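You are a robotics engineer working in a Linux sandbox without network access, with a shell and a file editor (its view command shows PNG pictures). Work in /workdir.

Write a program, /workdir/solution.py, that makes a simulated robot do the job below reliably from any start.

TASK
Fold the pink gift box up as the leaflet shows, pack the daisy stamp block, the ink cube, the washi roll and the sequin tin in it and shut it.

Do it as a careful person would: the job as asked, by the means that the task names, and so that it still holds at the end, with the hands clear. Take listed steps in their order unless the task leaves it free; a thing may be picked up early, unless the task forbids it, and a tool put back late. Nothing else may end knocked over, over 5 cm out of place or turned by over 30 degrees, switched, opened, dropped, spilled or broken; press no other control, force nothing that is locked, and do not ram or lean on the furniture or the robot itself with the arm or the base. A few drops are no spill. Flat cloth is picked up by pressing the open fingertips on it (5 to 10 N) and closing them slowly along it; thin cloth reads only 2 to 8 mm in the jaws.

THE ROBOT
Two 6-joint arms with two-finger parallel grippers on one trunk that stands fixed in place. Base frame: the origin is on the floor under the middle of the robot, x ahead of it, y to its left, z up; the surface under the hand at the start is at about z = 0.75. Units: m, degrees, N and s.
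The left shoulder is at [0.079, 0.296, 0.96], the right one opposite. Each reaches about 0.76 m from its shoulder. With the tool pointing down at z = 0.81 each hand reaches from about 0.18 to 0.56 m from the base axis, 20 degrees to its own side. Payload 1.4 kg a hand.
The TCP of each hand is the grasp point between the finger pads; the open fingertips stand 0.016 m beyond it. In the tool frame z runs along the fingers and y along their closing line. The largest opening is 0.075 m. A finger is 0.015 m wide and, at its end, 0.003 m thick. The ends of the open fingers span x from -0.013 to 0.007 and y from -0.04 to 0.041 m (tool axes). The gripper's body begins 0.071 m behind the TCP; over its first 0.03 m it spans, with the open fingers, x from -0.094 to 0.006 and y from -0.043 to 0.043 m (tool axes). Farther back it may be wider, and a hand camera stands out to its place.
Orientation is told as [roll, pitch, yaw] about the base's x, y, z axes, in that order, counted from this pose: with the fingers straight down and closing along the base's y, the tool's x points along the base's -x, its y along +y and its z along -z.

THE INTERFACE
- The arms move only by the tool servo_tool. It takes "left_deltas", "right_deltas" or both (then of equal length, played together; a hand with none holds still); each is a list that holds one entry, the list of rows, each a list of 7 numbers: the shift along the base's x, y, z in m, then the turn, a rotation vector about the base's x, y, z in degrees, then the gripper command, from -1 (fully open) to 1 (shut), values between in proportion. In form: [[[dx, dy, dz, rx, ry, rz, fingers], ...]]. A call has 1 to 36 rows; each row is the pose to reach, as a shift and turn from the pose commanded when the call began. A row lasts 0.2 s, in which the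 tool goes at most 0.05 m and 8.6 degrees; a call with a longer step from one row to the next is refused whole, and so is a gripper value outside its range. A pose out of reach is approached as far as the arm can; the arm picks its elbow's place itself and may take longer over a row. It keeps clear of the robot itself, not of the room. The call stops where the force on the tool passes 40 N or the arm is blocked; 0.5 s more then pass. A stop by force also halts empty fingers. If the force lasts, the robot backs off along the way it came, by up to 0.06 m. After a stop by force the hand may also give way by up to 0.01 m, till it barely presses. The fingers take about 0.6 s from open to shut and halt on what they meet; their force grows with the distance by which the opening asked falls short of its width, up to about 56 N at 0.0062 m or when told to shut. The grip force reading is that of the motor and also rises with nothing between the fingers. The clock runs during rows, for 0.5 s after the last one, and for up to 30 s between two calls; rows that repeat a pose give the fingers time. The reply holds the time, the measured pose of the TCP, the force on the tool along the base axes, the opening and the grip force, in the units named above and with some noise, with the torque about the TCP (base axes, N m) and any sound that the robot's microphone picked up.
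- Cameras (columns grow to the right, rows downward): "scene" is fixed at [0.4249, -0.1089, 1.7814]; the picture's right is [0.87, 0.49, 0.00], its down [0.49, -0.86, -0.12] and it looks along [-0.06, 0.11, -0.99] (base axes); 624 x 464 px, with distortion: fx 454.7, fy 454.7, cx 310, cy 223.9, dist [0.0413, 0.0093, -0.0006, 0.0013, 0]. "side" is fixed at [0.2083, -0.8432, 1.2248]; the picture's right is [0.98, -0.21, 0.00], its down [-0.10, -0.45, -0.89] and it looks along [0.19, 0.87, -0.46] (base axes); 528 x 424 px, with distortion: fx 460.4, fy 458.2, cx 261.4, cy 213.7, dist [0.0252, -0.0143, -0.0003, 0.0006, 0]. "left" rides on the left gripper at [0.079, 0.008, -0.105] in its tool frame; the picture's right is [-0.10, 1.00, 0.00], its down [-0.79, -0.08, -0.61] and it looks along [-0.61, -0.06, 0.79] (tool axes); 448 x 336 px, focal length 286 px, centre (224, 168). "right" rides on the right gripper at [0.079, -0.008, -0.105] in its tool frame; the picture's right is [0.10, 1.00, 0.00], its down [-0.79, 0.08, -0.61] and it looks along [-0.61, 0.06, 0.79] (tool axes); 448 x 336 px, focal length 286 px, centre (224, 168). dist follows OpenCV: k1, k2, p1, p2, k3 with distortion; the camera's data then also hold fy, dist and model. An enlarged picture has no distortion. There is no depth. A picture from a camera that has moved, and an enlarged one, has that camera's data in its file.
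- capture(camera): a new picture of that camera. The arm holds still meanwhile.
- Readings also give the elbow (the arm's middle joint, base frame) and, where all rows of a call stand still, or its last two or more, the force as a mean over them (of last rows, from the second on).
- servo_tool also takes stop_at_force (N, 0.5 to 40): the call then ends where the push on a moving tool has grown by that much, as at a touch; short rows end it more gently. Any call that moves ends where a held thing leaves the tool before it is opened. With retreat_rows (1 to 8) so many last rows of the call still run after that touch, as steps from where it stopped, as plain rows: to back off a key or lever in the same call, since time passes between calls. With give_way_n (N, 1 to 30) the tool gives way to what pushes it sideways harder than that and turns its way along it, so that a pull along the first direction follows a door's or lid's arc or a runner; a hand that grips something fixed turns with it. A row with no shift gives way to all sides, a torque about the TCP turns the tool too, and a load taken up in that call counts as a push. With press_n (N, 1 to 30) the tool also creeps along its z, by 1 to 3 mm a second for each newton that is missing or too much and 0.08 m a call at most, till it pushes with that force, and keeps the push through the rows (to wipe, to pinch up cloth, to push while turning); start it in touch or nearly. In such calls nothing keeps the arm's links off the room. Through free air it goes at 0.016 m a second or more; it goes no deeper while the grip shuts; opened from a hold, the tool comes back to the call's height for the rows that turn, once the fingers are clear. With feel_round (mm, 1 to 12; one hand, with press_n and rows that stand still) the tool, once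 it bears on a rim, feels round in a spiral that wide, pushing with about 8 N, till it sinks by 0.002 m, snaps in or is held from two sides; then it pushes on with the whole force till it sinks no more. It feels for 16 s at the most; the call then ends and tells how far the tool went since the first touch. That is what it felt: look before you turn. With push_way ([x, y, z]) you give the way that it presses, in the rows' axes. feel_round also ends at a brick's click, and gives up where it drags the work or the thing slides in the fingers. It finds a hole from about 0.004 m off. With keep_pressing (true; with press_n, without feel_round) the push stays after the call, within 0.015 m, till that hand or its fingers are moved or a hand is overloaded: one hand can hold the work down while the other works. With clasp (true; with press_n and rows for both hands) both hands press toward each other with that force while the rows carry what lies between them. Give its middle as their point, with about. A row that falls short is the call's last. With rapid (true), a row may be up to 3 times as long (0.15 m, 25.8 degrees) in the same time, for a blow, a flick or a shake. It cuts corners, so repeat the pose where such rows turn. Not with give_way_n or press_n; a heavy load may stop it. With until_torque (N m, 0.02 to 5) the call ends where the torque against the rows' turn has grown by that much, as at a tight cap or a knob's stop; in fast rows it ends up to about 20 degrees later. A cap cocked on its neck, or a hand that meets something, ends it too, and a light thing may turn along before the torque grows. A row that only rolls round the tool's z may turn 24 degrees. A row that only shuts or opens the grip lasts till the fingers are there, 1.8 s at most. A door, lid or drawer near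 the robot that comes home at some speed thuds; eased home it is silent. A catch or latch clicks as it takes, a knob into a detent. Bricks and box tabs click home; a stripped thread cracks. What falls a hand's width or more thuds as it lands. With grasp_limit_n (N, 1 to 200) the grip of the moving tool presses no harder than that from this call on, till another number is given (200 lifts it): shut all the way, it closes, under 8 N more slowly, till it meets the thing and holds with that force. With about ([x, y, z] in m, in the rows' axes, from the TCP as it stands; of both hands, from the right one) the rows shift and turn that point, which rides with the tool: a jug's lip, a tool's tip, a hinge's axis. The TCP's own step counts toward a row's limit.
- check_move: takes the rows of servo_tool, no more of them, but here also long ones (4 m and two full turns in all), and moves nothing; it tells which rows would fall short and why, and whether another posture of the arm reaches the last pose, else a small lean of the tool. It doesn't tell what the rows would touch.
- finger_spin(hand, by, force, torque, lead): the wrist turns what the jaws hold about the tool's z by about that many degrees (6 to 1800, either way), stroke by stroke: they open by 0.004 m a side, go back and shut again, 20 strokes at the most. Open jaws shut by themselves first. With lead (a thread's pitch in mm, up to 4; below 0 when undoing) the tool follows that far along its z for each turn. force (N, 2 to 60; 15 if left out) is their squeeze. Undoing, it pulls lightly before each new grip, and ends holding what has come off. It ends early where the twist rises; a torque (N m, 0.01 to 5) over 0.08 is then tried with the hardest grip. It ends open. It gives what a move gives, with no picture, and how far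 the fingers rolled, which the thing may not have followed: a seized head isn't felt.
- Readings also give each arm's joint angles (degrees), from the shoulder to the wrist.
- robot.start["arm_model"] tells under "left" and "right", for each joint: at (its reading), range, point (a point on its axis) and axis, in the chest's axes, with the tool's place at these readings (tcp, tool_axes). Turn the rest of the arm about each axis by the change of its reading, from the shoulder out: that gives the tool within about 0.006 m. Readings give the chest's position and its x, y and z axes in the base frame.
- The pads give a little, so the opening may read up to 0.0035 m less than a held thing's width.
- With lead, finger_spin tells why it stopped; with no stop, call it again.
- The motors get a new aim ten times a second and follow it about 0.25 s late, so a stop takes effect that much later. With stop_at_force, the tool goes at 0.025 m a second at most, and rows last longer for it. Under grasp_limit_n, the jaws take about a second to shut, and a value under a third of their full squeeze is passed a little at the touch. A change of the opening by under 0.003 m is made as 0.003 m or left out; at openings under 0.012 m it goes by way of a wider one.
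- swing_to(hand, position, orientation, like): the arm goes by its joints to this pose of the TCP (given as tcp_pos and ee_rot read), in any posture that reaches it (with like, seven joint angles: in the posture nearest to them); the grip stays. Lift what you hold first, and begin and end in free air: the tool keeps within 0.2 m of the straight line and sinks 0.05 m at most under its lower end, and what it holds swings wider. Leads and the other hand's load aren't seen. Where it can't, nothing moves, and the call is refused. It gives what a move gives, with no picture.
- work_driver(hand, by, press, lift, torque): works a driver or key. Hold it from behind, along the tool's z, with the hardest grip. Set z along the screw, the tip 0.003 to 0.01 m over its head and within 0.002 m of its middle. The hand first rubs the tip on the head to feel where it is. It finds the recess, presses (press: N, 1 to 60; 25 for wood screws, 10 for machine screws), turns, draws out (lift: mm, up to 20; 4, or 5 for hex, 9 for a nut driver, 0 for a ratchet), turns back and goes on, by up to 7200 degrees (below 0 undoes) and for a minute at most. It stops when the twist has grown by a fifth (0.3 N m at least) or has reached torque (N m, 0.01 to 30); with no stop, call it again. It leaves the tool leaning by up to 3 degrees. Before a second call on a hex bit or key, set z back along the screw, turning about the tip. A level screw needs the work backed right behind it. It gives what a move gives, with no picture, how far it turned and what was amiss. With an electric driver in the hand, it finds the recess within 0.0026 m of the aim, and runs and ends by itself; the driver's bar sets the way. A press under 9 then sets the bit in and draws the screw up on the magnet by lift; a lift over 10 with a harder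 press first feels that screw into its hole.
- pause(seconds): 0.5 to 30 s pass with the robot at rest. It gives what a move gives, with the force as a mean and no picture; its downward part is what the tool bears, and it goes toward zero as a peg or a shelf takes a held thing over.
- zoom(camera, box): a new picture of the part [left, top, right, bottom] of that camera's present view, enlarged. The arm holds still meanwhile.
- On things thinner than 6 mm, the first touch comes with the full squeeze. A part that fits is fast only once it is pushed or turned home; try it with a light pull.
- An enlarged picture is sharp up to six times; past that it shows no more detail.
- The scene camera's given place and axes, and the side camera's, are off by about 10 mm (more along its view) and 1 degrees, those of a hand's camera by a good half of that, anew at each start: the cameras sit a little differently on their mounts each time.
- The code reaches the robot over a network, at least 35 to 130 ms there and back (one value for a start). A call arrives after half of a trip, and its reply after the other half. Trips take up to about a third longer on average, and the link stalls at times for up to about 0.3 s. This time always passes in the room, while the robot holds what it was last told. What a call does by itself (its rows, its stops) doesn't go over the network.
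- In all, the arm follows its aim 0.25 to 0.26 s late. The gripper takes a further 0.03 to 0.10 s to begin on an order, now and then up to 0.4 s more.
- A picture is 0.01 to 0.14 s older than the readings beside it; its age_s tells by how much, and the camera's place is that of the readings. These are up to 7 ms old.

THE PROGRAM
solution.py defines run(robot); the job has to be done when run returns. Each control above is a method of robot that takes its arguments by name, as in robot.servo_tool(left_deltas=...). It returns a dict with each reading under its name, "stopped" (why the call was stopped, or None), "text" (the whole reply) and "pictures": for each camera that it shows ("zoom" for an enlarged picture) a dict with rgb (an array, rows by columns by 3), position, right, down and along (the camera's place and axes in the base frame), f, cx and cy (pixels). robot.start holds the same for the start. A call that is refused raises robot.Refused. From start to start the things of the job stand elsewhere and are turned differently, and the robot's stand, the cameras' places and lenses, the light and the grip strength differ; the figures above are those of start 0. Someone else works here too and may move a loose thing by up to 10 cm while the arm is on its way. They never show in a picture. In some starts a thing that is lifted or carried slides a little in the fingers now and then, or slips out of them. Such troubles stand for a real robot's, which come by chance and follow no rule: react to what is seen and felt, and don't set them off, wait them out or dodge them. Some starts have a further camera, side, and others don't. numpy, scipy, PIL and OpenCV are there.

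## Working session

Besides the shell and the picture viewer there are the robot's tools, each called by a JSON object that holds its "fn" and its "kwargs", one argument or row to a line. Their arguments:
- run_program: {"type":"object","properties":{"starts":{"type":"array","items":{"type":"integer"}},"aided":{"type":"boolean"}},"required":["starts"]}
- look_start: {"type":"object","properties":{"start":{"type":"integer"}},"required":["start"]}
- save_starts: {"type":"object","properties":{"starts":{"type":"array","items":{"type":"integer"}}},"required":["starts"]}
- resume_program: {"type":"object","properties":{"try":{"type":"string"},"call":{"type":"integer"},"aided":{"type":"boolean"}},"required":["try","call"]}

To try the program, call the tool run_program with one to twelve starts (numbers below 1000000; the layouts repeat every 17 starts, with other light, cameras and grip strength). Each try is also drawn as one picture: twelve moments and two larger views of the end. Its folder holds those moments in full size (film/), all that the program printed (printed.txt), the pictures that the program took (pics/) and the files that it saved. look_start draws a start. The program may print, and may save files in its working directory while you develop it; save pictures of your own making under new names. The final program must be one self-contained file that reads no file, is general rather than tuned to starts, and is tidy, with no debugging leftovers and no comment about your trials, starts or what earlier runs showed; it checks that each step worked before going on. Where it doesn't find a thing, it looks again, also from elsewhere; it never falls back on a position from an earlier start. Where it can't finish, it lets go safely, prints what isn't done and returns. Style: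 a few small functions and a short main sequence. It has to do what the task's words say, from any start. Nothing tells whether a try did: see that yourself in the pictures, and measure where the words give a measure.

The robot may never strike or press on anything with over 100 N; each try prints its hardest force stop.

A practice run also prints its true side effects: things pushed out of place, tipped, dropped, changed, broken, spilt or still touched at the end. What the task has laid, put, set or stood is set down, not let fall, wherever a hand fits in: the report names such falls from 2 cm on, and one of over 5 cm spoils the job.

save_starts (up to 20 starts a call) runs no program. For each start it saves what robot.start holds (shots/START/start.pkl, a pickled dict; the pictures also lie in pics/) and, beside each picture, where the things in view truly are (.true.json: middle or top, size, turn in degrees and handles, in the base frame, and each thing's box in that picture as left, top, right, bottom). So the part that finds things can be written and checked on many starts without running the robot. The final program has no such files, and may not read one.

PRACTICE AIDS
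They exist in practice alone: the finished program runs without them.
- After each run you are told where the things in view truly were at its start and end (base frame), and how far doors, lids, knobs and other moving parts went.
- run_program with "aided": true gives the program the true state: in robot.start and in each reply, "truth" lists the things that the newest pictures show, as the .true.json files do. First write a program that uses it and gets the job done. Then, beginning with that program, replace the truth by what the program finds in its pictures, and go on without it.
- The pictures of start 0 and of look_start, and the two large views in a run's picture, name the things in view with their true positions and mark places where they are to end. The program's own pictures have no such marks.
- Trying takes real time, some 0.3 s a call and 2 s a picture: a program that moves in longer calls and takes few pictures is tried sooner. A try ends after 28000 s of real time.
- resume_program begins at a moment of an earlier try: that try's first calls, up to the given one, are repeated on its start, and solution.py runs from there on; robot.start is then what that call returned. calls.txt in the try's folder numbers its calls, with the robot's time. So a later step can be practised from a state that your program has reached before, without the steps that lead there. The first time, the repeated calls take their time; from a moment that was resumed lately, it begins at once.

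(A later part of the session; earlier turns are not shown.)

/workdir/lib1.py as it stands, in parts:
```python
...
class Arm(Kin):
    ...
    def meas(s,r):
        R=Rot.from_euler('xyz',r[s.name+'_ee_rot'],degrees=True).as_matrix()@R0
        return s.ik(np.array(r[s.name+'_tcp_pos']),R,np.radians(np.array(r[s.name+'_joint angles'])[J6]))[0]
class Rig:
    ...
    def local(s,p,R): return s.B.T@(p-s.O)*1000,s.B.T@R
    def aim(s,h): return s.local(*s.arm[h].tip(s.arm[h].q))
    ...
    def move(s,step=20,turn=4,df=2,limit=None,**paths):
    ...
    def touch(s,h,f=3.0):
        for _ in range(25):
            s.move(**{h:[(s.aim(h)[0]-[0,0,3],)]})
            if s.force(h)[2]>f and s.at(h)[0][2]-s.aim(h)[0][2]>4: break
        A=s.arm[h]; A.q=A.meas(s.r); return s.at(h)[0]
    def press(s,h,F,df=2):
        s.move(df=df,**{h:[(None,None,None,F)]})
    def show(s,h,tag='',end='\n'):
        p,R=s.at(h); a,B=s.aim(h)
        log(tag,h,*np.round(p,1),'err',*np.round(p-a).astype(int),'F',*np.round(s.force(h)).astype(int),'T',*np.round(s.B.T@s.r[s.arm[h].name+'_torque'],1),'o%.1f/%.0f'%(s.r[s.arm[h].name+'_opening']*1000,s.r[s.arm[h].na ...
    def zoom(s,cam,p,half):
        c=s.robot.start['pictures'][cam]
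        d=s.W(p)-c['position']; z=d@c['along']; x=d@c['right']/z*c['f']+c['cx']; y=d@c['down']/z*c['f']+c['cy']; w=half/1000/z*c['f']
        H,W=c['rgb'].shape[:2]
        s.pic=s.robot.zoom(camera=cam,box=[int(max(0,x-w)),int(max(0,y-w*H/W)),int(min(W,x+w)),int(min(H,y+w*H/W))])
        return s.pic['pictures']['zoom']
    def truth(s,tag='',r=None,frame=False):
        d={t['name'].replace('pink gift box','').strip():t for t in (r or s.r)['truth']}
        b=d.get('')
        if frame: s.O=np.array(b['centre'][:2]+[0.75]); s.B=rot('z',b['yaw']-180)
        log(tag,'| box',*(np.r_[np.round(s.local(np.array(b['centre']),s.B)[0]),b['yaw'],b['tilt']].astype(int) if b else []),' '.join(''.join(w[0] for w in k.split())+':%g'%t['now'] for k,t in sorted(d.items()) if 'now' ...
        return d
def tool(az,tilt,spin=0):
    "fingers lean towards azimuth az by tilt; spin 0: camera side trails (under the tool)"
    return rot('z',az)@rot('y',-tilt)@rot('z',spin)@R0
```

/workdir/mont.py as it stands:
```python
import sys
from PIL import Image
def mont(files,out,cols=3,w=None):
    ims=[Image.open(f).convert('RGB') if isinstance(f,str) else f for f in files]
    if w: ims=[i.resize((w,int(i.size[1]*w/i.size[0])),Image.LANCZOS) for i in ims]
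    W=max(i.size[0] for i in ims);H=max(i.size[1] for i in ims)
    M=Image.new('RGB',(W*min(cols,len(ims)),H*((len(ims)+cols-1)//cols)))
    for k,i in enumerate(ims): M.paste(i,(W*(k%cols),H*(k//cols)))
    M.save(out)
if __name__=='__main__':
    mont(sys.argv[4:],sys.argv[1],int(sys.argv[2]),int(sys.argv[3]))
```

View /tmp/m0.png

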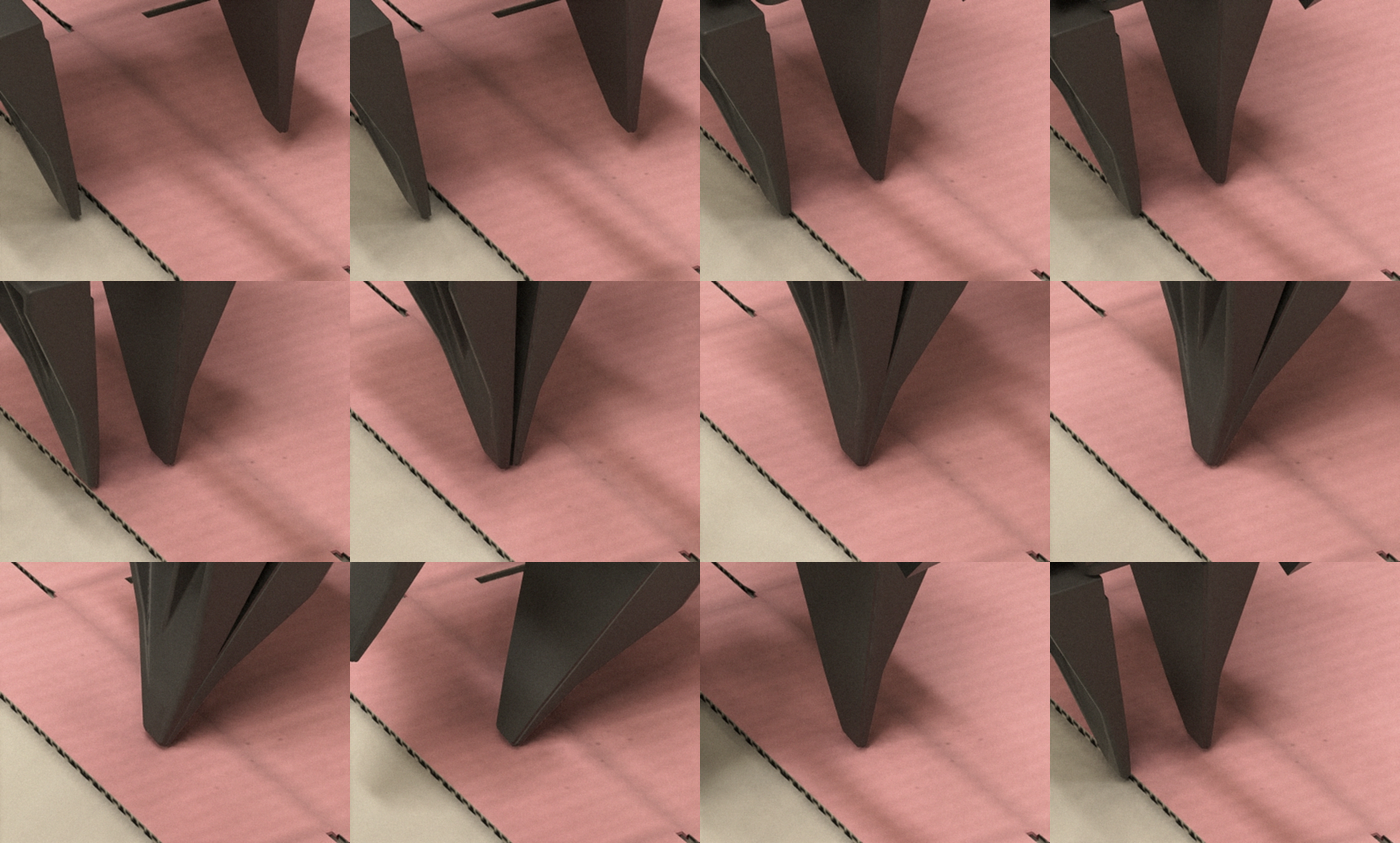

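```bash
cd /workdir && cat lib1.py && cat v.sh && ls runs
```

```text
import numpy as np, pickle, json, cv2, time
from scipy.spatial.transform import Rotation as Rot
R0=np.diag([-1.,1,-1]); TIP=np.array([-0.003,0,0.017])
KP=np.array([80,80,80,10,10,10.])
_log=open('log.txt','w')
def log(*a,**k): print(*a,file=_log,flush=True,**k)
np.set_printoptions(linewidth=200,suppress=True,precision=2)
def rot(axis,deg):
    a=np.array({'x':[1,0,0],'y':[0,1,0],'z':[0,0,1]}[axis] if isinstance(axis,str) else axis,float)
    return Rot.from_rotvec(a/np.linalg.norm(a)*np.radians(deg)).as_matrix()
def ang(R): return np.degrees(Rot.from_matrix(R).as_rotvec())
J6=[0,1,3,4,5,6]
def rodr(a,t):
    K=np.array([[0,-a[2],a[1]],[a[2],0,-a[0]],[-a[1],a[0],0]])
    return np.eye(3)+np.sin(t)*K+(1-np.cos(t))*K@K
class Kin:
    def __init__(s,m,chest):
        s.q0=np.radians(np.array(m['at'])[J6]); s.lim=np.radians(np.array(m['range'])[J6])
        s.pt=np.array(m['point'])[J6]+chest; s.ax=np.array(m['axis'])[J6]; s.ax/=np.linalg.norm(s.ax,axis=1)[:,None]
        s.p=np.array(m['tcp'])+chest; s.R=Rot.from_matrix(np.array(m['tool_axes']).T).as_matrix()
    def fk(s,q,jac=False):
        R=np.eye(3);t=np.zeros(3);P=[];A=[]
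        for a,c,d in zip(s.ax,s.pt,q-s.q0):
            P.append(R@c+t);A.append(R@a); r=rodr(a,d); t=t+R@(c-r@c); R=R@r
        p=R@s.p+t
        if jac: return p,R@s.R,np.vstack([np.cross(A,p-np.array(P)).T,np.array(A).T]),np.array(P)
        return p,R@s.R
    def ik(s,p,R,q):
        q=q.copy()
        for _ in range(60):
            a,B,J,_=s.fk(q,True); e=np.r_[p-a,0.2*Rot.from_matrix(R@B.T).as_rotvec()]; J[3:]*=0.2
            if np.linalg.norm(e)<1e-6: break
            d=np.linalg.solve(J.T@J+1e-5*np.eye(6),J.T@e); q=np.clip(q+d*min(1,0.3/np.abs(d).max()),s.lim[:,0],s.lim[:,1])
        return q,np.linalg.norm(e)
class Arm(Kin):
    def __init__(s,name,st):
        Kin.__init__(s,st['arm_model'][name],np.array(st['chest position'])); s.name=name
        s.q=s.q0.copy(); s.way=np.zeros(6); s.bias=np.zeros(6); s.push=np.zeros(3); s.T=TIP.copy(); s.cmd=s.fk(s.q); s.open=st[name+'_opening']*1000
    def tip(s,q):
        p,R=s.fk(q); return p+R@s.T,R
    def fric(s,q):
        p,R,J,P=s.fk(q,True); l=np.abs(np.cross(J[3:].T,P[5]-P)[:,2])
        return np.radians(np.array([.37,.31,.33,.8,.85,.8])+np.array([0,2.33,2.3,5,5,0])*l)
    def row(s,q,o):
        f=s.fric(q); s.way=np.clip(s.way+(q-s.q)*np.degrees(1)*12,-1,1); s.bias*=np.exp(-np.abs(q-s.q)/np.radians(6)); s.q=q; s.open=o
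        p,R,J,_=s.fk(q,True); d=J.T@np.r_[s.push,np.cross(R@s.T,s.push)]/KP
        return (*s.fk(np.clip(q+f*s.way+s.bias+d,*s.lim.T)),float(np.clip(1-o/37.5,-1,1)))
    def meas(s,r):
        R=Rot.from_euler('xyz',r[s.name+'_ee_rot'],degrees=True).as_matrix()@R0
        return s.ik(np.array(r[s.name+'_tcp_pos']),R,np.radians(np.array(r[s.name+'_joint angles'])[J6]))[0]
class Rig:
    def __init__(s,robot):
        s.robot=robot; s.r=robot.start; s.arm={h[0].upper():Arm(h,s.r) for h in('left','right')}; s.O=np.array([0,0,0.75]); s.B=np.eye(3)
    def W(s,p): return s.O+s.B@np.array(p,float)/1000
    def local(s,p,R): return s.B.T@(p-s.O)*1000,s.B.T@R
    def aim(s,h): return s.local(*s.arm[h].tip(s.arm[h].q))
    def at(s,h): return s.local(*s.arm[h].tip(s.arm[h].meas(s.r)))
    def send(s,rows,limit=None):
        N=len(next(iter(rows.values())))
        for a in range(0,N,36):
            args={s.arm[h].name+'_deltas':[[[*map(float,p-s.arm[h].cmd[0]),*map(float,ang(R@s.arm[h].cmd[1].T)),g] for p,R,g in r[a:a+36]]] for h,r in rows.items()}
            s.r=s.robot.servo_tool(**args,**({'grasp_limit_n':limit} if limit else {}))
            for h,r in rows.items(): s.arm[h].cmd=r[a:a+36][-1][:2]
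            extra=[l for l in s.r['text'].split('\n') if not l.startswith(('time','left_','right_','chest','stops so far','left joints','right joints'))]
            if extra: log('TEXT',extra); s.bad=getattr(s,'bad',0)+1; assert s.bad<3
            if s.r['stopped']:
                log('STOP',s.r['stopped'])
                for h in rows:
                    A=s.arm[h]; A.q=A.meas(s.r); A.cmd=A.fk(A.q)
                return False
        return True
    def move(s,step=20,turn=4,df=2,limit=None,**paths):
        m=max(len(p) for p in paths.values()); rows={h:[] for h in paths}; worst=0
        cur={h:(*s.aim(h),s.arm[h].open,s.B.T@s.arm[h].push) for h in paths}
        for i in range(m):
            nx={}
            for h,p in paths.items():
                w=p[min(i,len(p)-1)]; nx[h]=tuple(cur[h][k] if (k>=len(w) or w[k] is None) else np.array(w[k],float) for k in range(4))
            n=max(1,*[int(np.ceil(max(np.linalg.norm(nx[h][0]-cur[h][0])/step,np.linalg.norm(ang(nx[h][1]@cur[h][1].T))/turn,np.linalg.norm(nx[h][3]-cur[h][3])/df))) for h in paths])
            for h in paths:
                rv=Rot.from_matrix(nx[h][1]@cur[h][1].T).as_rotvec(); A=s.arm[h]
                for k in range(1,n+1):
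                    t=k/n; R=s.B@Rot.from_rotvec(rv*t).as_matrix()@cur[h][1]
                    q,e=A.ik(s.W(cur[h][0]*(1-t)+nx[h][0]*t)-R@A.T,R,A.q); worst=max(worst,e)
                    A.push=s.B@(cur[h][3]*(1-t)+nx[h][3]*t)
                    rows[h].append(A.row(q,cur[h][2]*(1-t)+nx[h][2]*t))
            cur=nx
        if worst>0.002: log('IK short',list(paths),round(worst*1000),[np.degrees(s.arm[h].q) for h in paths])
        out={h:[] for h in rows}; last={h:(*s.arm[h].cmd,rows[h][0][2]) for h in rows}
        for i in range(len(rows[h])):
            n=max(1,*[int(np.ceil(max(np.linalg.norm(rows[h][i][0]-last[h][0])/0.048,np.linalg.norm(ang(rows[h][i][1]@last[h][1].T))/8.2))) for h in rows])
            for h in rows:
                a,b=last[h],rows[h][i]; rv=Rot.from_matrix(b[1]@a[1].T).as_rotvec()
                out[h]+=[(a[0]+(b[0]-a[0])*k/n,Rot.from_rotvec(rv*k/n).as_matrix()@a[1],b[2]) for k in range(1,n+1)]; last[h]=b
        return s.send(out,limit)
    def settle(s,h,n=3,tol=0.8):
        A=s.arm[h]
        for _ in range(n):
            if np.linalg.norm(s.at(h)[0]-s.aim(h)[0])<tol: break
            e=A.q-A.meas(s.r); f=A.fric(A.q); held=f*A.way+A.bias+e; go=np.abs(e)>np.radians([.05,.05,.07,.12,.15,.3])
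            same=held*np.sign(e)>0.6*f
            A.way=np.where(go,np.sign(e),A.way); A.bias=np.where(go,np.where(same,held-f*A.way,-0.15*f*A.way),A.bias)
            s.send({h:[A.row(A.q,A.open)]})
    def force(s,h): return s.B.T@s.r[s.arm[h].name+'_ft_force']
    def touch(s,h,f=3.0):
        for _ in range(25):
            s.move(**{h:[(s.aim(h)[0]-[0,0,3],)]})
            if s.force(h)[2]>f and s.at(h)[0][2]-s.aim(h)[0][2]>4: break
        A=s.arm[h]; A.q=A.meas(s.r); return s.at(h)[0]
    def press(s,h,F,df=2):
        s.move(df=df,**{h:[(None,None,None,F)]})
    def show(s,h,tag='',end='\n'):
        p,R=s.at(h); a,B=s.aim(h)
        log(tag,h,*np.round(p,1),'err',*np.round(p-a).astype(int),'F',*np.round(s.force(h)).astype(int),'T',*np.round(s.B.T@s.r[s.arm[h].name+'_torque'],1),'o%.1f/%.0f'%(s.r[s.arm[h].name+'_opening']*1000,s.r[s.arm[h].name+'_grasp_force']),end=end)
    def zoom(s,cam,p,half):
        c=s.robot.start['pictures'][cam]
        d=s.W(p)-c['position']; z=d@c['along']; x=d@c['right']/z*c['f']+c['cx']; y=d@c['down']/z*c['f']+c['cy']; w=half/1000/z*c['f']
        H,W=c['rgb'].shape[:2]
        s.pic=s.robot.zoom(camera=cam,box=[int(max(0,x-w)),int(max(0,y-w*H/W)),int(min(W,x+w)),int(min(H,y+w*H/W))])
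        return s.pic['pictures']['zoom']
    def truth(s,tag='',r=None,frame=False):
        d={t['name'].replace('pink gift box','').strip():t for t in (r or s.r)['truth']}
        b=d.get('')
        if frame: s.O=np.array(b['centre'][:2]+[0.75]); s.B=rot('z',b['yaw']-180)
        log(tag,'| box',*(np.r_[np.round(s.local(np.array(b['centre']),s.B)[0]),b['yaw'],b['tilt']].astype(int) if b else []),' '.join(''.join(w[0] for w in k.split())+':%g'%t['now'] for k,t in sorted(d.items()) if 'now' in t and abs(t['now'])>0.4))
        return d
def tool(az,tilt,spin=0):
    "fingers lean towards azimuth az by tilt; spin 0: camera side trails (under the tool)"
    return rot('z',az)@rot('y',-tilt)@rot('z',spin)@R0
#!/bin/bash
# v.sh cols width [glob]
d=$(ls -d /workdir/runs/*|tail -1); cat $d/log.txt; python3 /workdir/mont.py /tmp/m0.png ${1:-4} ${2:-0} $(ls $d/pics/*${3}.png | grep -v /000_)
002_start10
003_start9
004_start10
004_start14
005_start9
006_start10
007_start10
008_start10
009_start10
010_start10
011_start10
012_start10
013_start10
014_start10
```

```bash
cd /workdir && diff lib1.py solution.py; ls shots/10 shots/10/pics; cat shots/10/pics/*scene*.true.json | head -150
```

```text
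129a130,144
> def run(robot):
>     g=Rig(robot); g.truth(frame=True)
>     V=-20; A=g.arm['R']
>     def look(tag,half=55):
>         g.show('R',tag,''); g.zoom('side',[-112,V,15],half); return g.truth(r=g.pic)
>     g.move(R=[([-109,V,150],tool(0,0,30),72),([-109,V,12],tool(0,3,90))],step=12)
>     g.touch('R',2); look('touch')
>     g.press('R',[0,0,-18]); look('press')
>     g.move(R=[(None,None,0),(),(),()],limit=12); look('shut')
>     o=g.r['right_opening']; A.q=A.meas(g.r); A.T=TIP+[0,-o/2,0]; p=g.aim('R')[0]
>     for t in(0,-5,-10,-20,-30,-40):
>         g.move(R=[(p,tool(0,t,90))],turn=2); look(t)
>     g.move(R=[(None,None,70)]); look('open')
>     g.move(R=[(p,tool(0,0,90))],turn=3); look('back')
>     g.move(R=[(None,None,0),(),(),()]); look('shut')
shots/10:
pics
start.pkl

shots/10/pics:
000_left.json
000_left.png
000_left.true.json
000_right.json
000_right.png
000_right.true.json
000_scene.json
000_scene.png
000_scene.true.json
000_side.json
000_side.png
000_side.true.json
{"time_s": 0.0, "things": [{"name": "pink gift box", "centre": [0.477, -0.131, 0.751], "size": [0.193, 0.173, 0.003], "yaw": 176.0, "tilt": 0, "foot_top_z": [0.75, 0.753], "box": [304, 174, 411, 279]}, {"name": "daisy stamp block", "centre": [0.346, 0.181, 0.768], "size": [0.045, 0.045, 0.02], "yaw": 109.0, "tilt": 0, "foot_top_z": [0.758, 0.778], "box": [193, 195, 219, 219]}, {"name": "pink gift box inside", "top": [0.477, -0.133, 0.753], "size": [0.166, 0.136], "yaw": 176.0}, {"name": "ink cube", "centre": [0.326, 0.258, 0.768], "size": [0.034, 0.034, 0.02], "yaw": 99.0, "tilt": 0, "foot_top_z": [0.758, 0.778], "box": [162, 189, 183, 210]}, {"name": "washi roll", "centre": [0.433, 0.203, 0.768], "size": [0.046, 0.046, 0.02], "yaw": -75.0, "tilt": 0, "foot_top_z": [0.758, 0.778], "box":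 [209, 163, 230, 184]}, {"name": "sequin tin", "centre": [0.413, 0.281, 0.767], "size": [0.048, 0.048, 0.019], "yaw": 115.0, "tilt": 0, "foot_top_z": [0.758, 0.777], "box": [175, 155, 197, 176]}, {"name": "order board", "centre": [0.38, 0.231, 0.754], "size": [0.15, 0.18, 0.008], "yaw": 105.0, "tilt": 0, "foot_top_z": [0.75, 0.758], "box": [153, 149, 238, 231]}, {"name": "pink gift box right front ear", "centre": [0.365, -0.011, 0.751], "handles": [[0.37, 0.012, 0.751]], "moves": "turns", "axis": [1.0, -0.07, 0.0], "pivot": [0.362, -0.04, 0.751], "now": -0.0, "shut_open": [90.0, 0.0]}, {"name": "pink gift box right side", "centre": [0.357, -0.123, 0.751], "moves": "turns", "axis": [0.07, 1.0, 0.0], "pivot": [0.381, -0.124, 0.751], "now": 0.0, "shut_open": [90.0, 0.0], "box": [309, 244, 365, 296]}, {"name": "pink gift box inner wall", "centre": [0.489, 0.034, 0.751], "handles": [[0.49, 0.049, 0.751]], "moves": "turns", "axis": [1.0, -0.07, 0.0], "pivot": [0.487, 0.01, 0.751], "now": 0.0, "shut_open": [90.0, 0.0], "box": [292, 156, 325, 204]}, {"name": "pink gift box right back ear", "centre": [0.349, -0.233, 0.751], "handles": [[0.352, -0.253, 0.751]], "moves": "turns", "axis": [-1.0, 0.07, 0.0], "pivot": [0.35, -0.206, 0.751], "now": 0.0, "shut_open": [90.0, 0.0], "box": [354, 279, 386, 305]}, {"name": "pink gift box front wall", "centre": [0.485, -0.021, 0.751], "moves": "turns", "axis": [1.0, -0.07, 0.0], "pivot": [0.483, -0.045, 0.751], "now": -0.0, "shut_open": [90.0, 0.0], "box": [297, 164, 345, 227]}, {"name": "pink gift box wall top", "centre": [0.487, 0.007, 0.751], "moves": "turns", "axis": [1.0, -0.07, 0.0], "pivot": [0.486, 0.003, 0.751], "now": -0.0, "shut_open": [90.0, 0.0], "box": [296, 164, 328, 205]}, {"name": "pink gift box back wall", "centre": [0.469,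 -0.242, 0.751], "moves": "turns", "axis": [-1.0, 0.07, 0.0], "pivot": [0.471, -0.218, 0.751], "now": -0.0, "shut_open": [90.0, 0.0], "box": [366, 211, 429, 290]}, {"name": "pink gift box right lid wing", "centre": [0.351, -0.342, 0.751], "handles": [[0.337, -0.352, 0.751]], "moves": "turns", "axis": [0.07, 1.0, 0.0], "pivot": [0.37, -0.341, 0.751], "now": 0.0, "shut_open": [90.0, 0.0], "box": [388, 290, 451, 339]}, {"name": "pink gift box left front ear", "centre": [0.605, -0.027, 0.751], "handles": [[0.597, -0.004, 0.751]], "moves": "turns", "axis": [1.0, -0.07, 0.0], "pivot": [0.604, -0.057, 0.751], "now": -0.0, "shut_open": [90.0, 0.0], "box": [326, 152, 357, 174]}]}
```

View /workdir/start0/pics/000_scene.png

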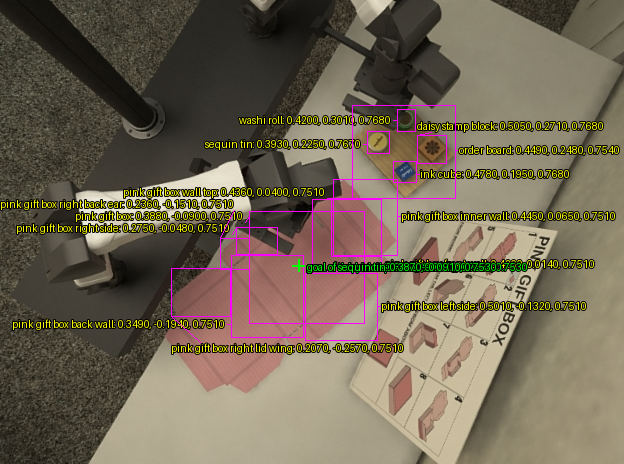

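View /workdir/start0/pics/000_side.png

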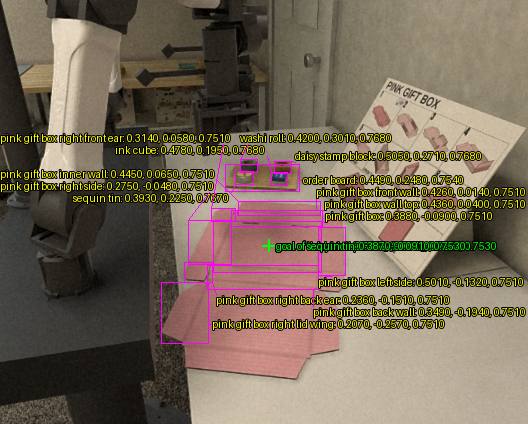

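```bash
cd /workdir && cat lib1.py > solution.py && cat >> solution.py <<'E'
def run(robot):
    g=Rig(robot); g.truth(frame=True)
    V=-20; A=g.arm['R']
    def look(tag,half=55):
        g.show('R',tag,''); g.zoom('side',[-112,V,15],half); return g.truth(r=g.pic)
    g.move(R=[([-107,V,150],tool(0,0,30),75),([-107,V,12],tool(0,-2,90))],step=12)
    g.touch('R',2); look('touch')
    g.press('R',[0,0,-20]); look('press')
    g.move(R=[(None,None,0),(),(),()],limit=12); look('shut')
    o=g.r['right_opening']; A.q=A.meas(g.r); A.T=TIP+[0,-o/2,0]; p=g.aim('R')[0]
    for t in(-5,-10,-15,-20,-30,-38):
        g.move(R=[(p,tool(0,t,90))],turn=2); look(t)
    g.move(R=[(None,None,75)]); look('open')
E
```

```text
(no output)
```

{"fn": "run_program", "kwargs": {
  "starts": [10],
  "aided": true
}}

```text
start 10: the program ran to its end; ended at 33 s after 26 calls; force stops 0; side effects: kit box is still touched; picture: runs/015_start10/film.png
truly, at the start (base frame, m): pink gift box middle [0.477, -0.131, 0.751], turned 176.0 degrees; daisy stamp block middle [0.346, 0.181, 0.768], turned 109.0 degrees; pink gift box inside top [0.477, -0.133, 0.753], turned 176.0 degrees; ink cube middle [0.326, 0.258, 0.768], turned 99.0 degrees; washi roll middle [0.433, 0.203, 0.768], turned -75.0 degrees; sequin tin middle [0.413, 0.281, 0.767], turned 115.0 degrees; order board middle [0.38, 0.231, 0.754], turned 105.0 degrees; pink gift box right front ear middle [0.365, -0.011, 0.751], turned to -0.0 degrees (shut 90.0, open 0.0); pink gift box right side middle [0.357, -0.123, 0.751], turned to 0.0 degrees (shut 90.0, open 0.0); pink gift box inner wall middle [0.489, 0.034, 0.751], turned to 0.0 degrees (shut 90.0, open 0.0); pink gift box right back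 ear middle [0.349, -0.233, 0.751], turned to 0.0 degrees (shut 90.0, open 0.0); pink gift box front wall middle [0.485, -0.021, 0.751], turned to -0.0 degrees (shut 90.0, open 0.0); pink gift box wall top middle [0.487, 0.007, 0.751], turned to -0.0 degrees (shut 90.0, open 0.0); pink gift box back wall middle [0.469, -0.242, 0.751], turned to -0.0 degrees (shut 90.0, open 0.0); pink gift box right lid wing middle [0.351, -0.342, 0.751], turned to 0.0 degrees (shut 90.0, open 0.0); pink gift box left front ear middle [0.605, -0.027, 0.751], turned to -0.0 degrees (shut 90.0, open 0.0)
truly, at the end (base frame, m): pink gift box middle [0.47, -0.129, 0.751], turned 176.0 degrees; daisy stamp block middle [0.346, 0.181, 0.768], turned 109.0 degrees; pink gift box inside top [0.47, -0.131, 0.753], turned 176.0 degrees; ink cube middle [0.326, 0.258, 0.768], turned 99.0 degrees; washi roll middle [0.433, 0.203, 0.768], turned -75.0 degrees; sequin tin middle [0.413, 0.281, 0.767], turned 115.0 degrees; pink gift box right side middle [0.35, -0.122, 0.755], turned to 8.7 degrees (shut 90.0, open 0.0); pink gift box right back ear middle [0.344, -0.232, 0.755], turned to 0.0 degrees (shut 90.0, open 0.0); pink gift box right front ear middle [0.357, -0.009, 0.755], turned to 0.0 degrees (shut 90.0, open 0.0); pink gift box back wall middle [0.464, -0.24, 0.752], turned to 0.0 degrees (shut 90.0, open 0.0); pink gift box front wall middle [0.477, -0.018, 0.752], turned to 0.0 degrees (shut 90.0, open 0.0); pink gift box wall top middle [0.479, 0.009, 0.752], turned to -0.0 degrees (shut 90.0, open 0.0); pink gift box inner wall middle [0.481, 0.036, 0.752], turned to -0.0 degrees (shut 90.0, open 0.0); order board middle [0.38, 0.231, 0.754], turned 105.0 degrees; pink gift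 box right lid wing middle [0.346, -0.341, 0.752], turned to 0.0 degrees (shut 90.0, open 0.0); pink gift box left side middle [0.591, -0.137, 0.752], turned to 0.0 degrees (shut 90.0, open 0.0)
truly, parts that move: pink gift box right front ear turns from 90 (shut) to 0 (open) degrees: -0 at the start, -0 to -0 on the way, 0 at the end; pink gift box right side turns from 90 (shut) to 0 (open) degrees: 0 at the start, 0 to 22 on the way, 8.7 at the end; pink gift box inner wall turns from 90 (shut) to 0 (open) degrees: 0 at the start, 0 to 0 on the way, -0 at the end; pink gift box right back ear turns from 90 (shut) to 0 (open) degrees: 0 at the start, 0 to 0 on the way, 0 at the end; pink gift box front wall turns from 90 (shut) to 0 (open) degrees: -0 at the start, -0 to -0 on the way, 0 at the end; pink gift box wall top turns from 90 (shut) to 0 (open) degrees: -0 at the start, -0 to -0 on the way, -0 at the end; pink gift box back wall turns from 90 (shut) to 0 (open) degrees: -0 at the start, -0 to -0 on the way, 0 at the end; pink gift box right lid wing turns from 90 (shut) to 0 (open) degrees: 0 at the start, 0 to 0 on the way, 0 at the end
```

```bash
cd /workdir && ./v.sh 4 400 zoom
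```

```text
 | box 0 0 1 176 0 
touch R -109.2 -19.5 0.1 err 0 0 0 F 0 0 8 T -0.1 0.3 -0.0 o74.9/0 | box 0 0 1 176 0 
press R -110.7 -19.3 0.1 err -1 0 0 F 2 -1 25 T -0.1 0.9 -0.0 o74.9/0 | box 0 0 1 176 0 
shut R -113.1 -19.1 0.1 err -4 0 0 F 0 -1 27 T 0.0 -0.1 -0.0 o64.4/11 | box -5 1 1 176 0 
-5 R -80.6 -19.9 -0.9 err 0 -2 1 F -3 0 23 T -0.0 -0.9 0.3 o64.4/11 | box -5 1 1 176 0 rs:2
-10 R -80.4 -19.2 0.7 err 1 -1 2 F -4 0 23 T -0.0 -1.0 0.1 o64.1/9 | box -5 1 1 176 0 rs:8.7
-15 R -80.3 -18.5 2.8 err 1 0 4 F -3 0 24 T -0.0 -1.1 0.1 o63.7/16 | box -4 1 1 176 0 rs:14.8
-20 R -79.6 -17.5 4.5 err 1 1 6 F -5 0 26 T -0.0 -1.0 0.0 o63.0/12 | box -4 1 1 176 0 rs:22
-30 R -68.5 -15.5 2.9 err 12 3 5 F -1 0 26 T -0.0 -0.5 0.1 o38.5/0 | box -5 1 1 176 0 rs:8.7
IK short ['R'] 29 [array([ 24.19,  70.04,  51.2 ,  88.  ,  73.1 , -67.1 ])]
-38 R -47.3 -9.2 -7.3 err 14 -1 5 F 0 0 26 T -0.1 -0.0 0.0 o0.0/1 | box -6 2 1 176 0 rs:8.7
open R -47.7 5.9 -2.0 err 14 14 11 F 0 1 31 T -0.0 -0.8 0.1 o73.4/0 | box -7 2 1 176 0 rs:8.7
```

View /tmp/m0.png

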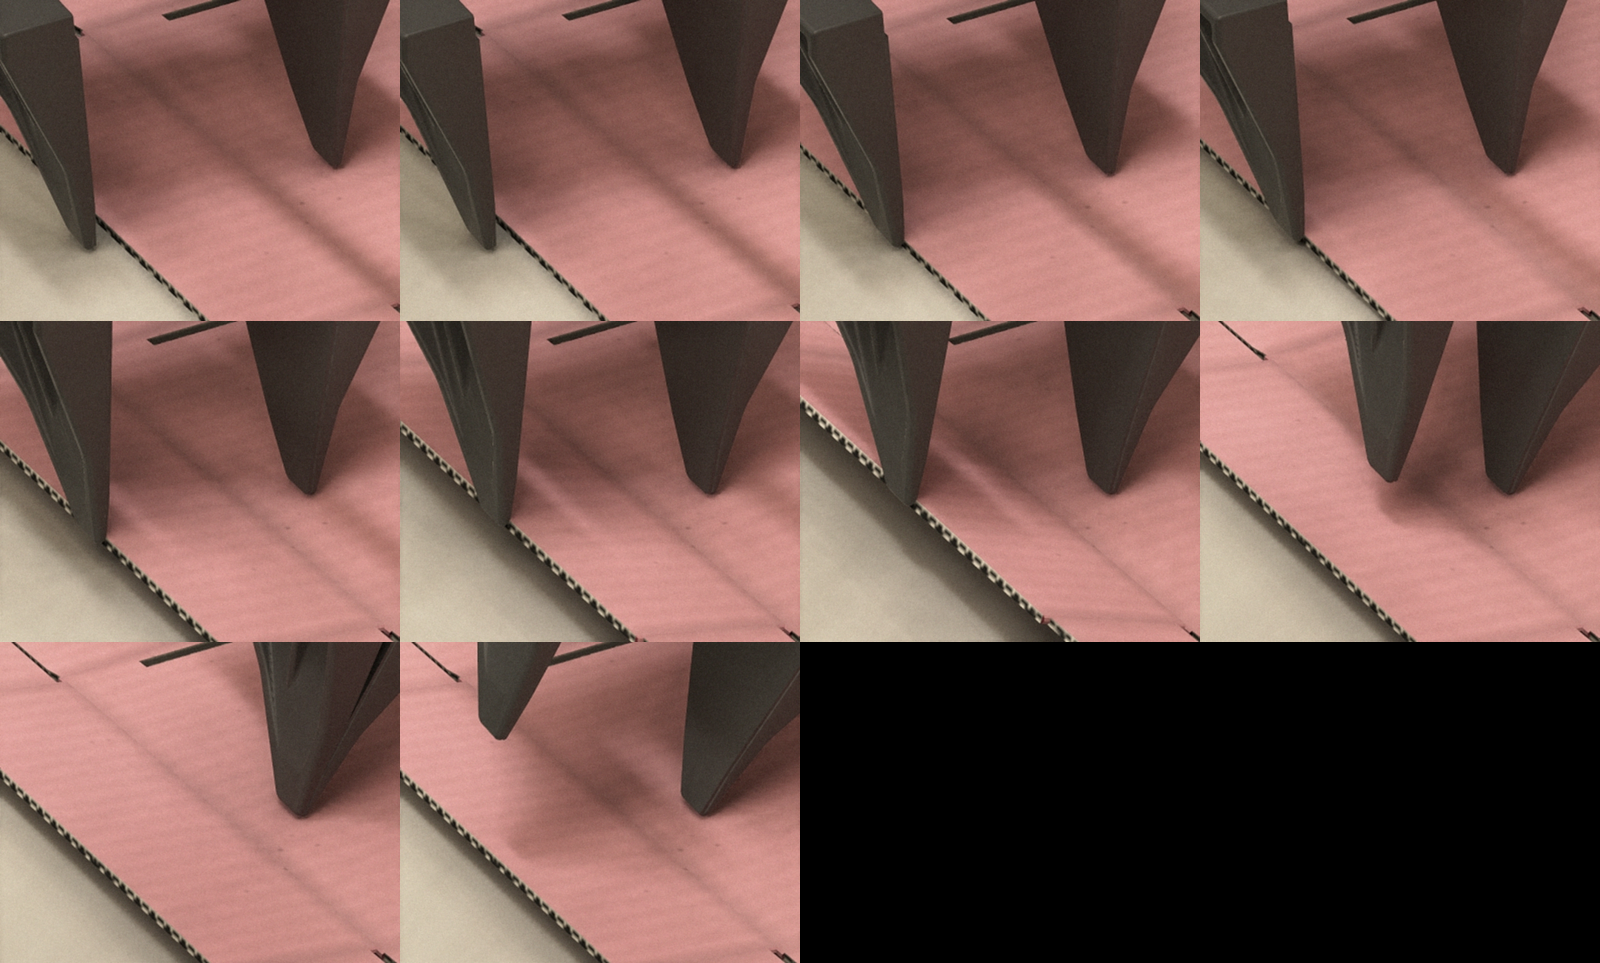

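```bash
cd /workdir && cat lib1.py > solution.py && cat >> solution.py <<'E'
def run(robot):
    g=Rig(robot); g.truth(frame=True)
    V=-20; A=g.arm['R']
    def look(tag,half=75):
        g.show('R',tag,''); g.zoom('side',[-112,V,25],half); return g.truth(r=g.pic)
    g.move(R=[([-107,V,150],tool(0,0,30),75),([-107,V,12],tool(0,-2,90))],step=12)
    g.touch('R',2)
    g.press('R',[0,0,-20],4)
    for k in range(2):
        g.move(R=[(None,None,0),(),()],limit=14); look('shut')
        o=g.r['right_opening']; A.q=A.meas(g.r); A.T=TIP+[0,-o/2,0]; p=g.aim('R')[0]
        g.move(R=[(p,tool(0,-30,90))],turn=5); look('rolled')
        g.move(R=[(None,None,o*1000+6),()]); A.T=TIP+[0,-o/2-.003,0]
        g.move(R=[(p,tool(0,-2,90))],turn=5); look('back')
    g.press('R',[0,0,0],5); A.T=TIP.copy()
    d=g.truth(r=g.pic); u=g.local(np.array(d['']['centre']),g.B)[0][0]-96.5
    g.move(R=[([u-10,V,12],tool(0,20,90)),(None,None,0),(),(),()],limit=20); look('pinch')
    for a in (0,-15,-30):
        A.T=TIP+[0,0,0.012]; p=np.r_[g.aim('R')[0][:2],0]
        g.move(R=[(p,tool(0,a,90),0)],turn=4); look(a)
        g.move(R=[(None,None,60),(),()]); look('open')
        robot.pause(seconds=3); look('later')
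        g.move(R=[(None,None,0),(),(),(),()])
E
```

```text
(no output)
```

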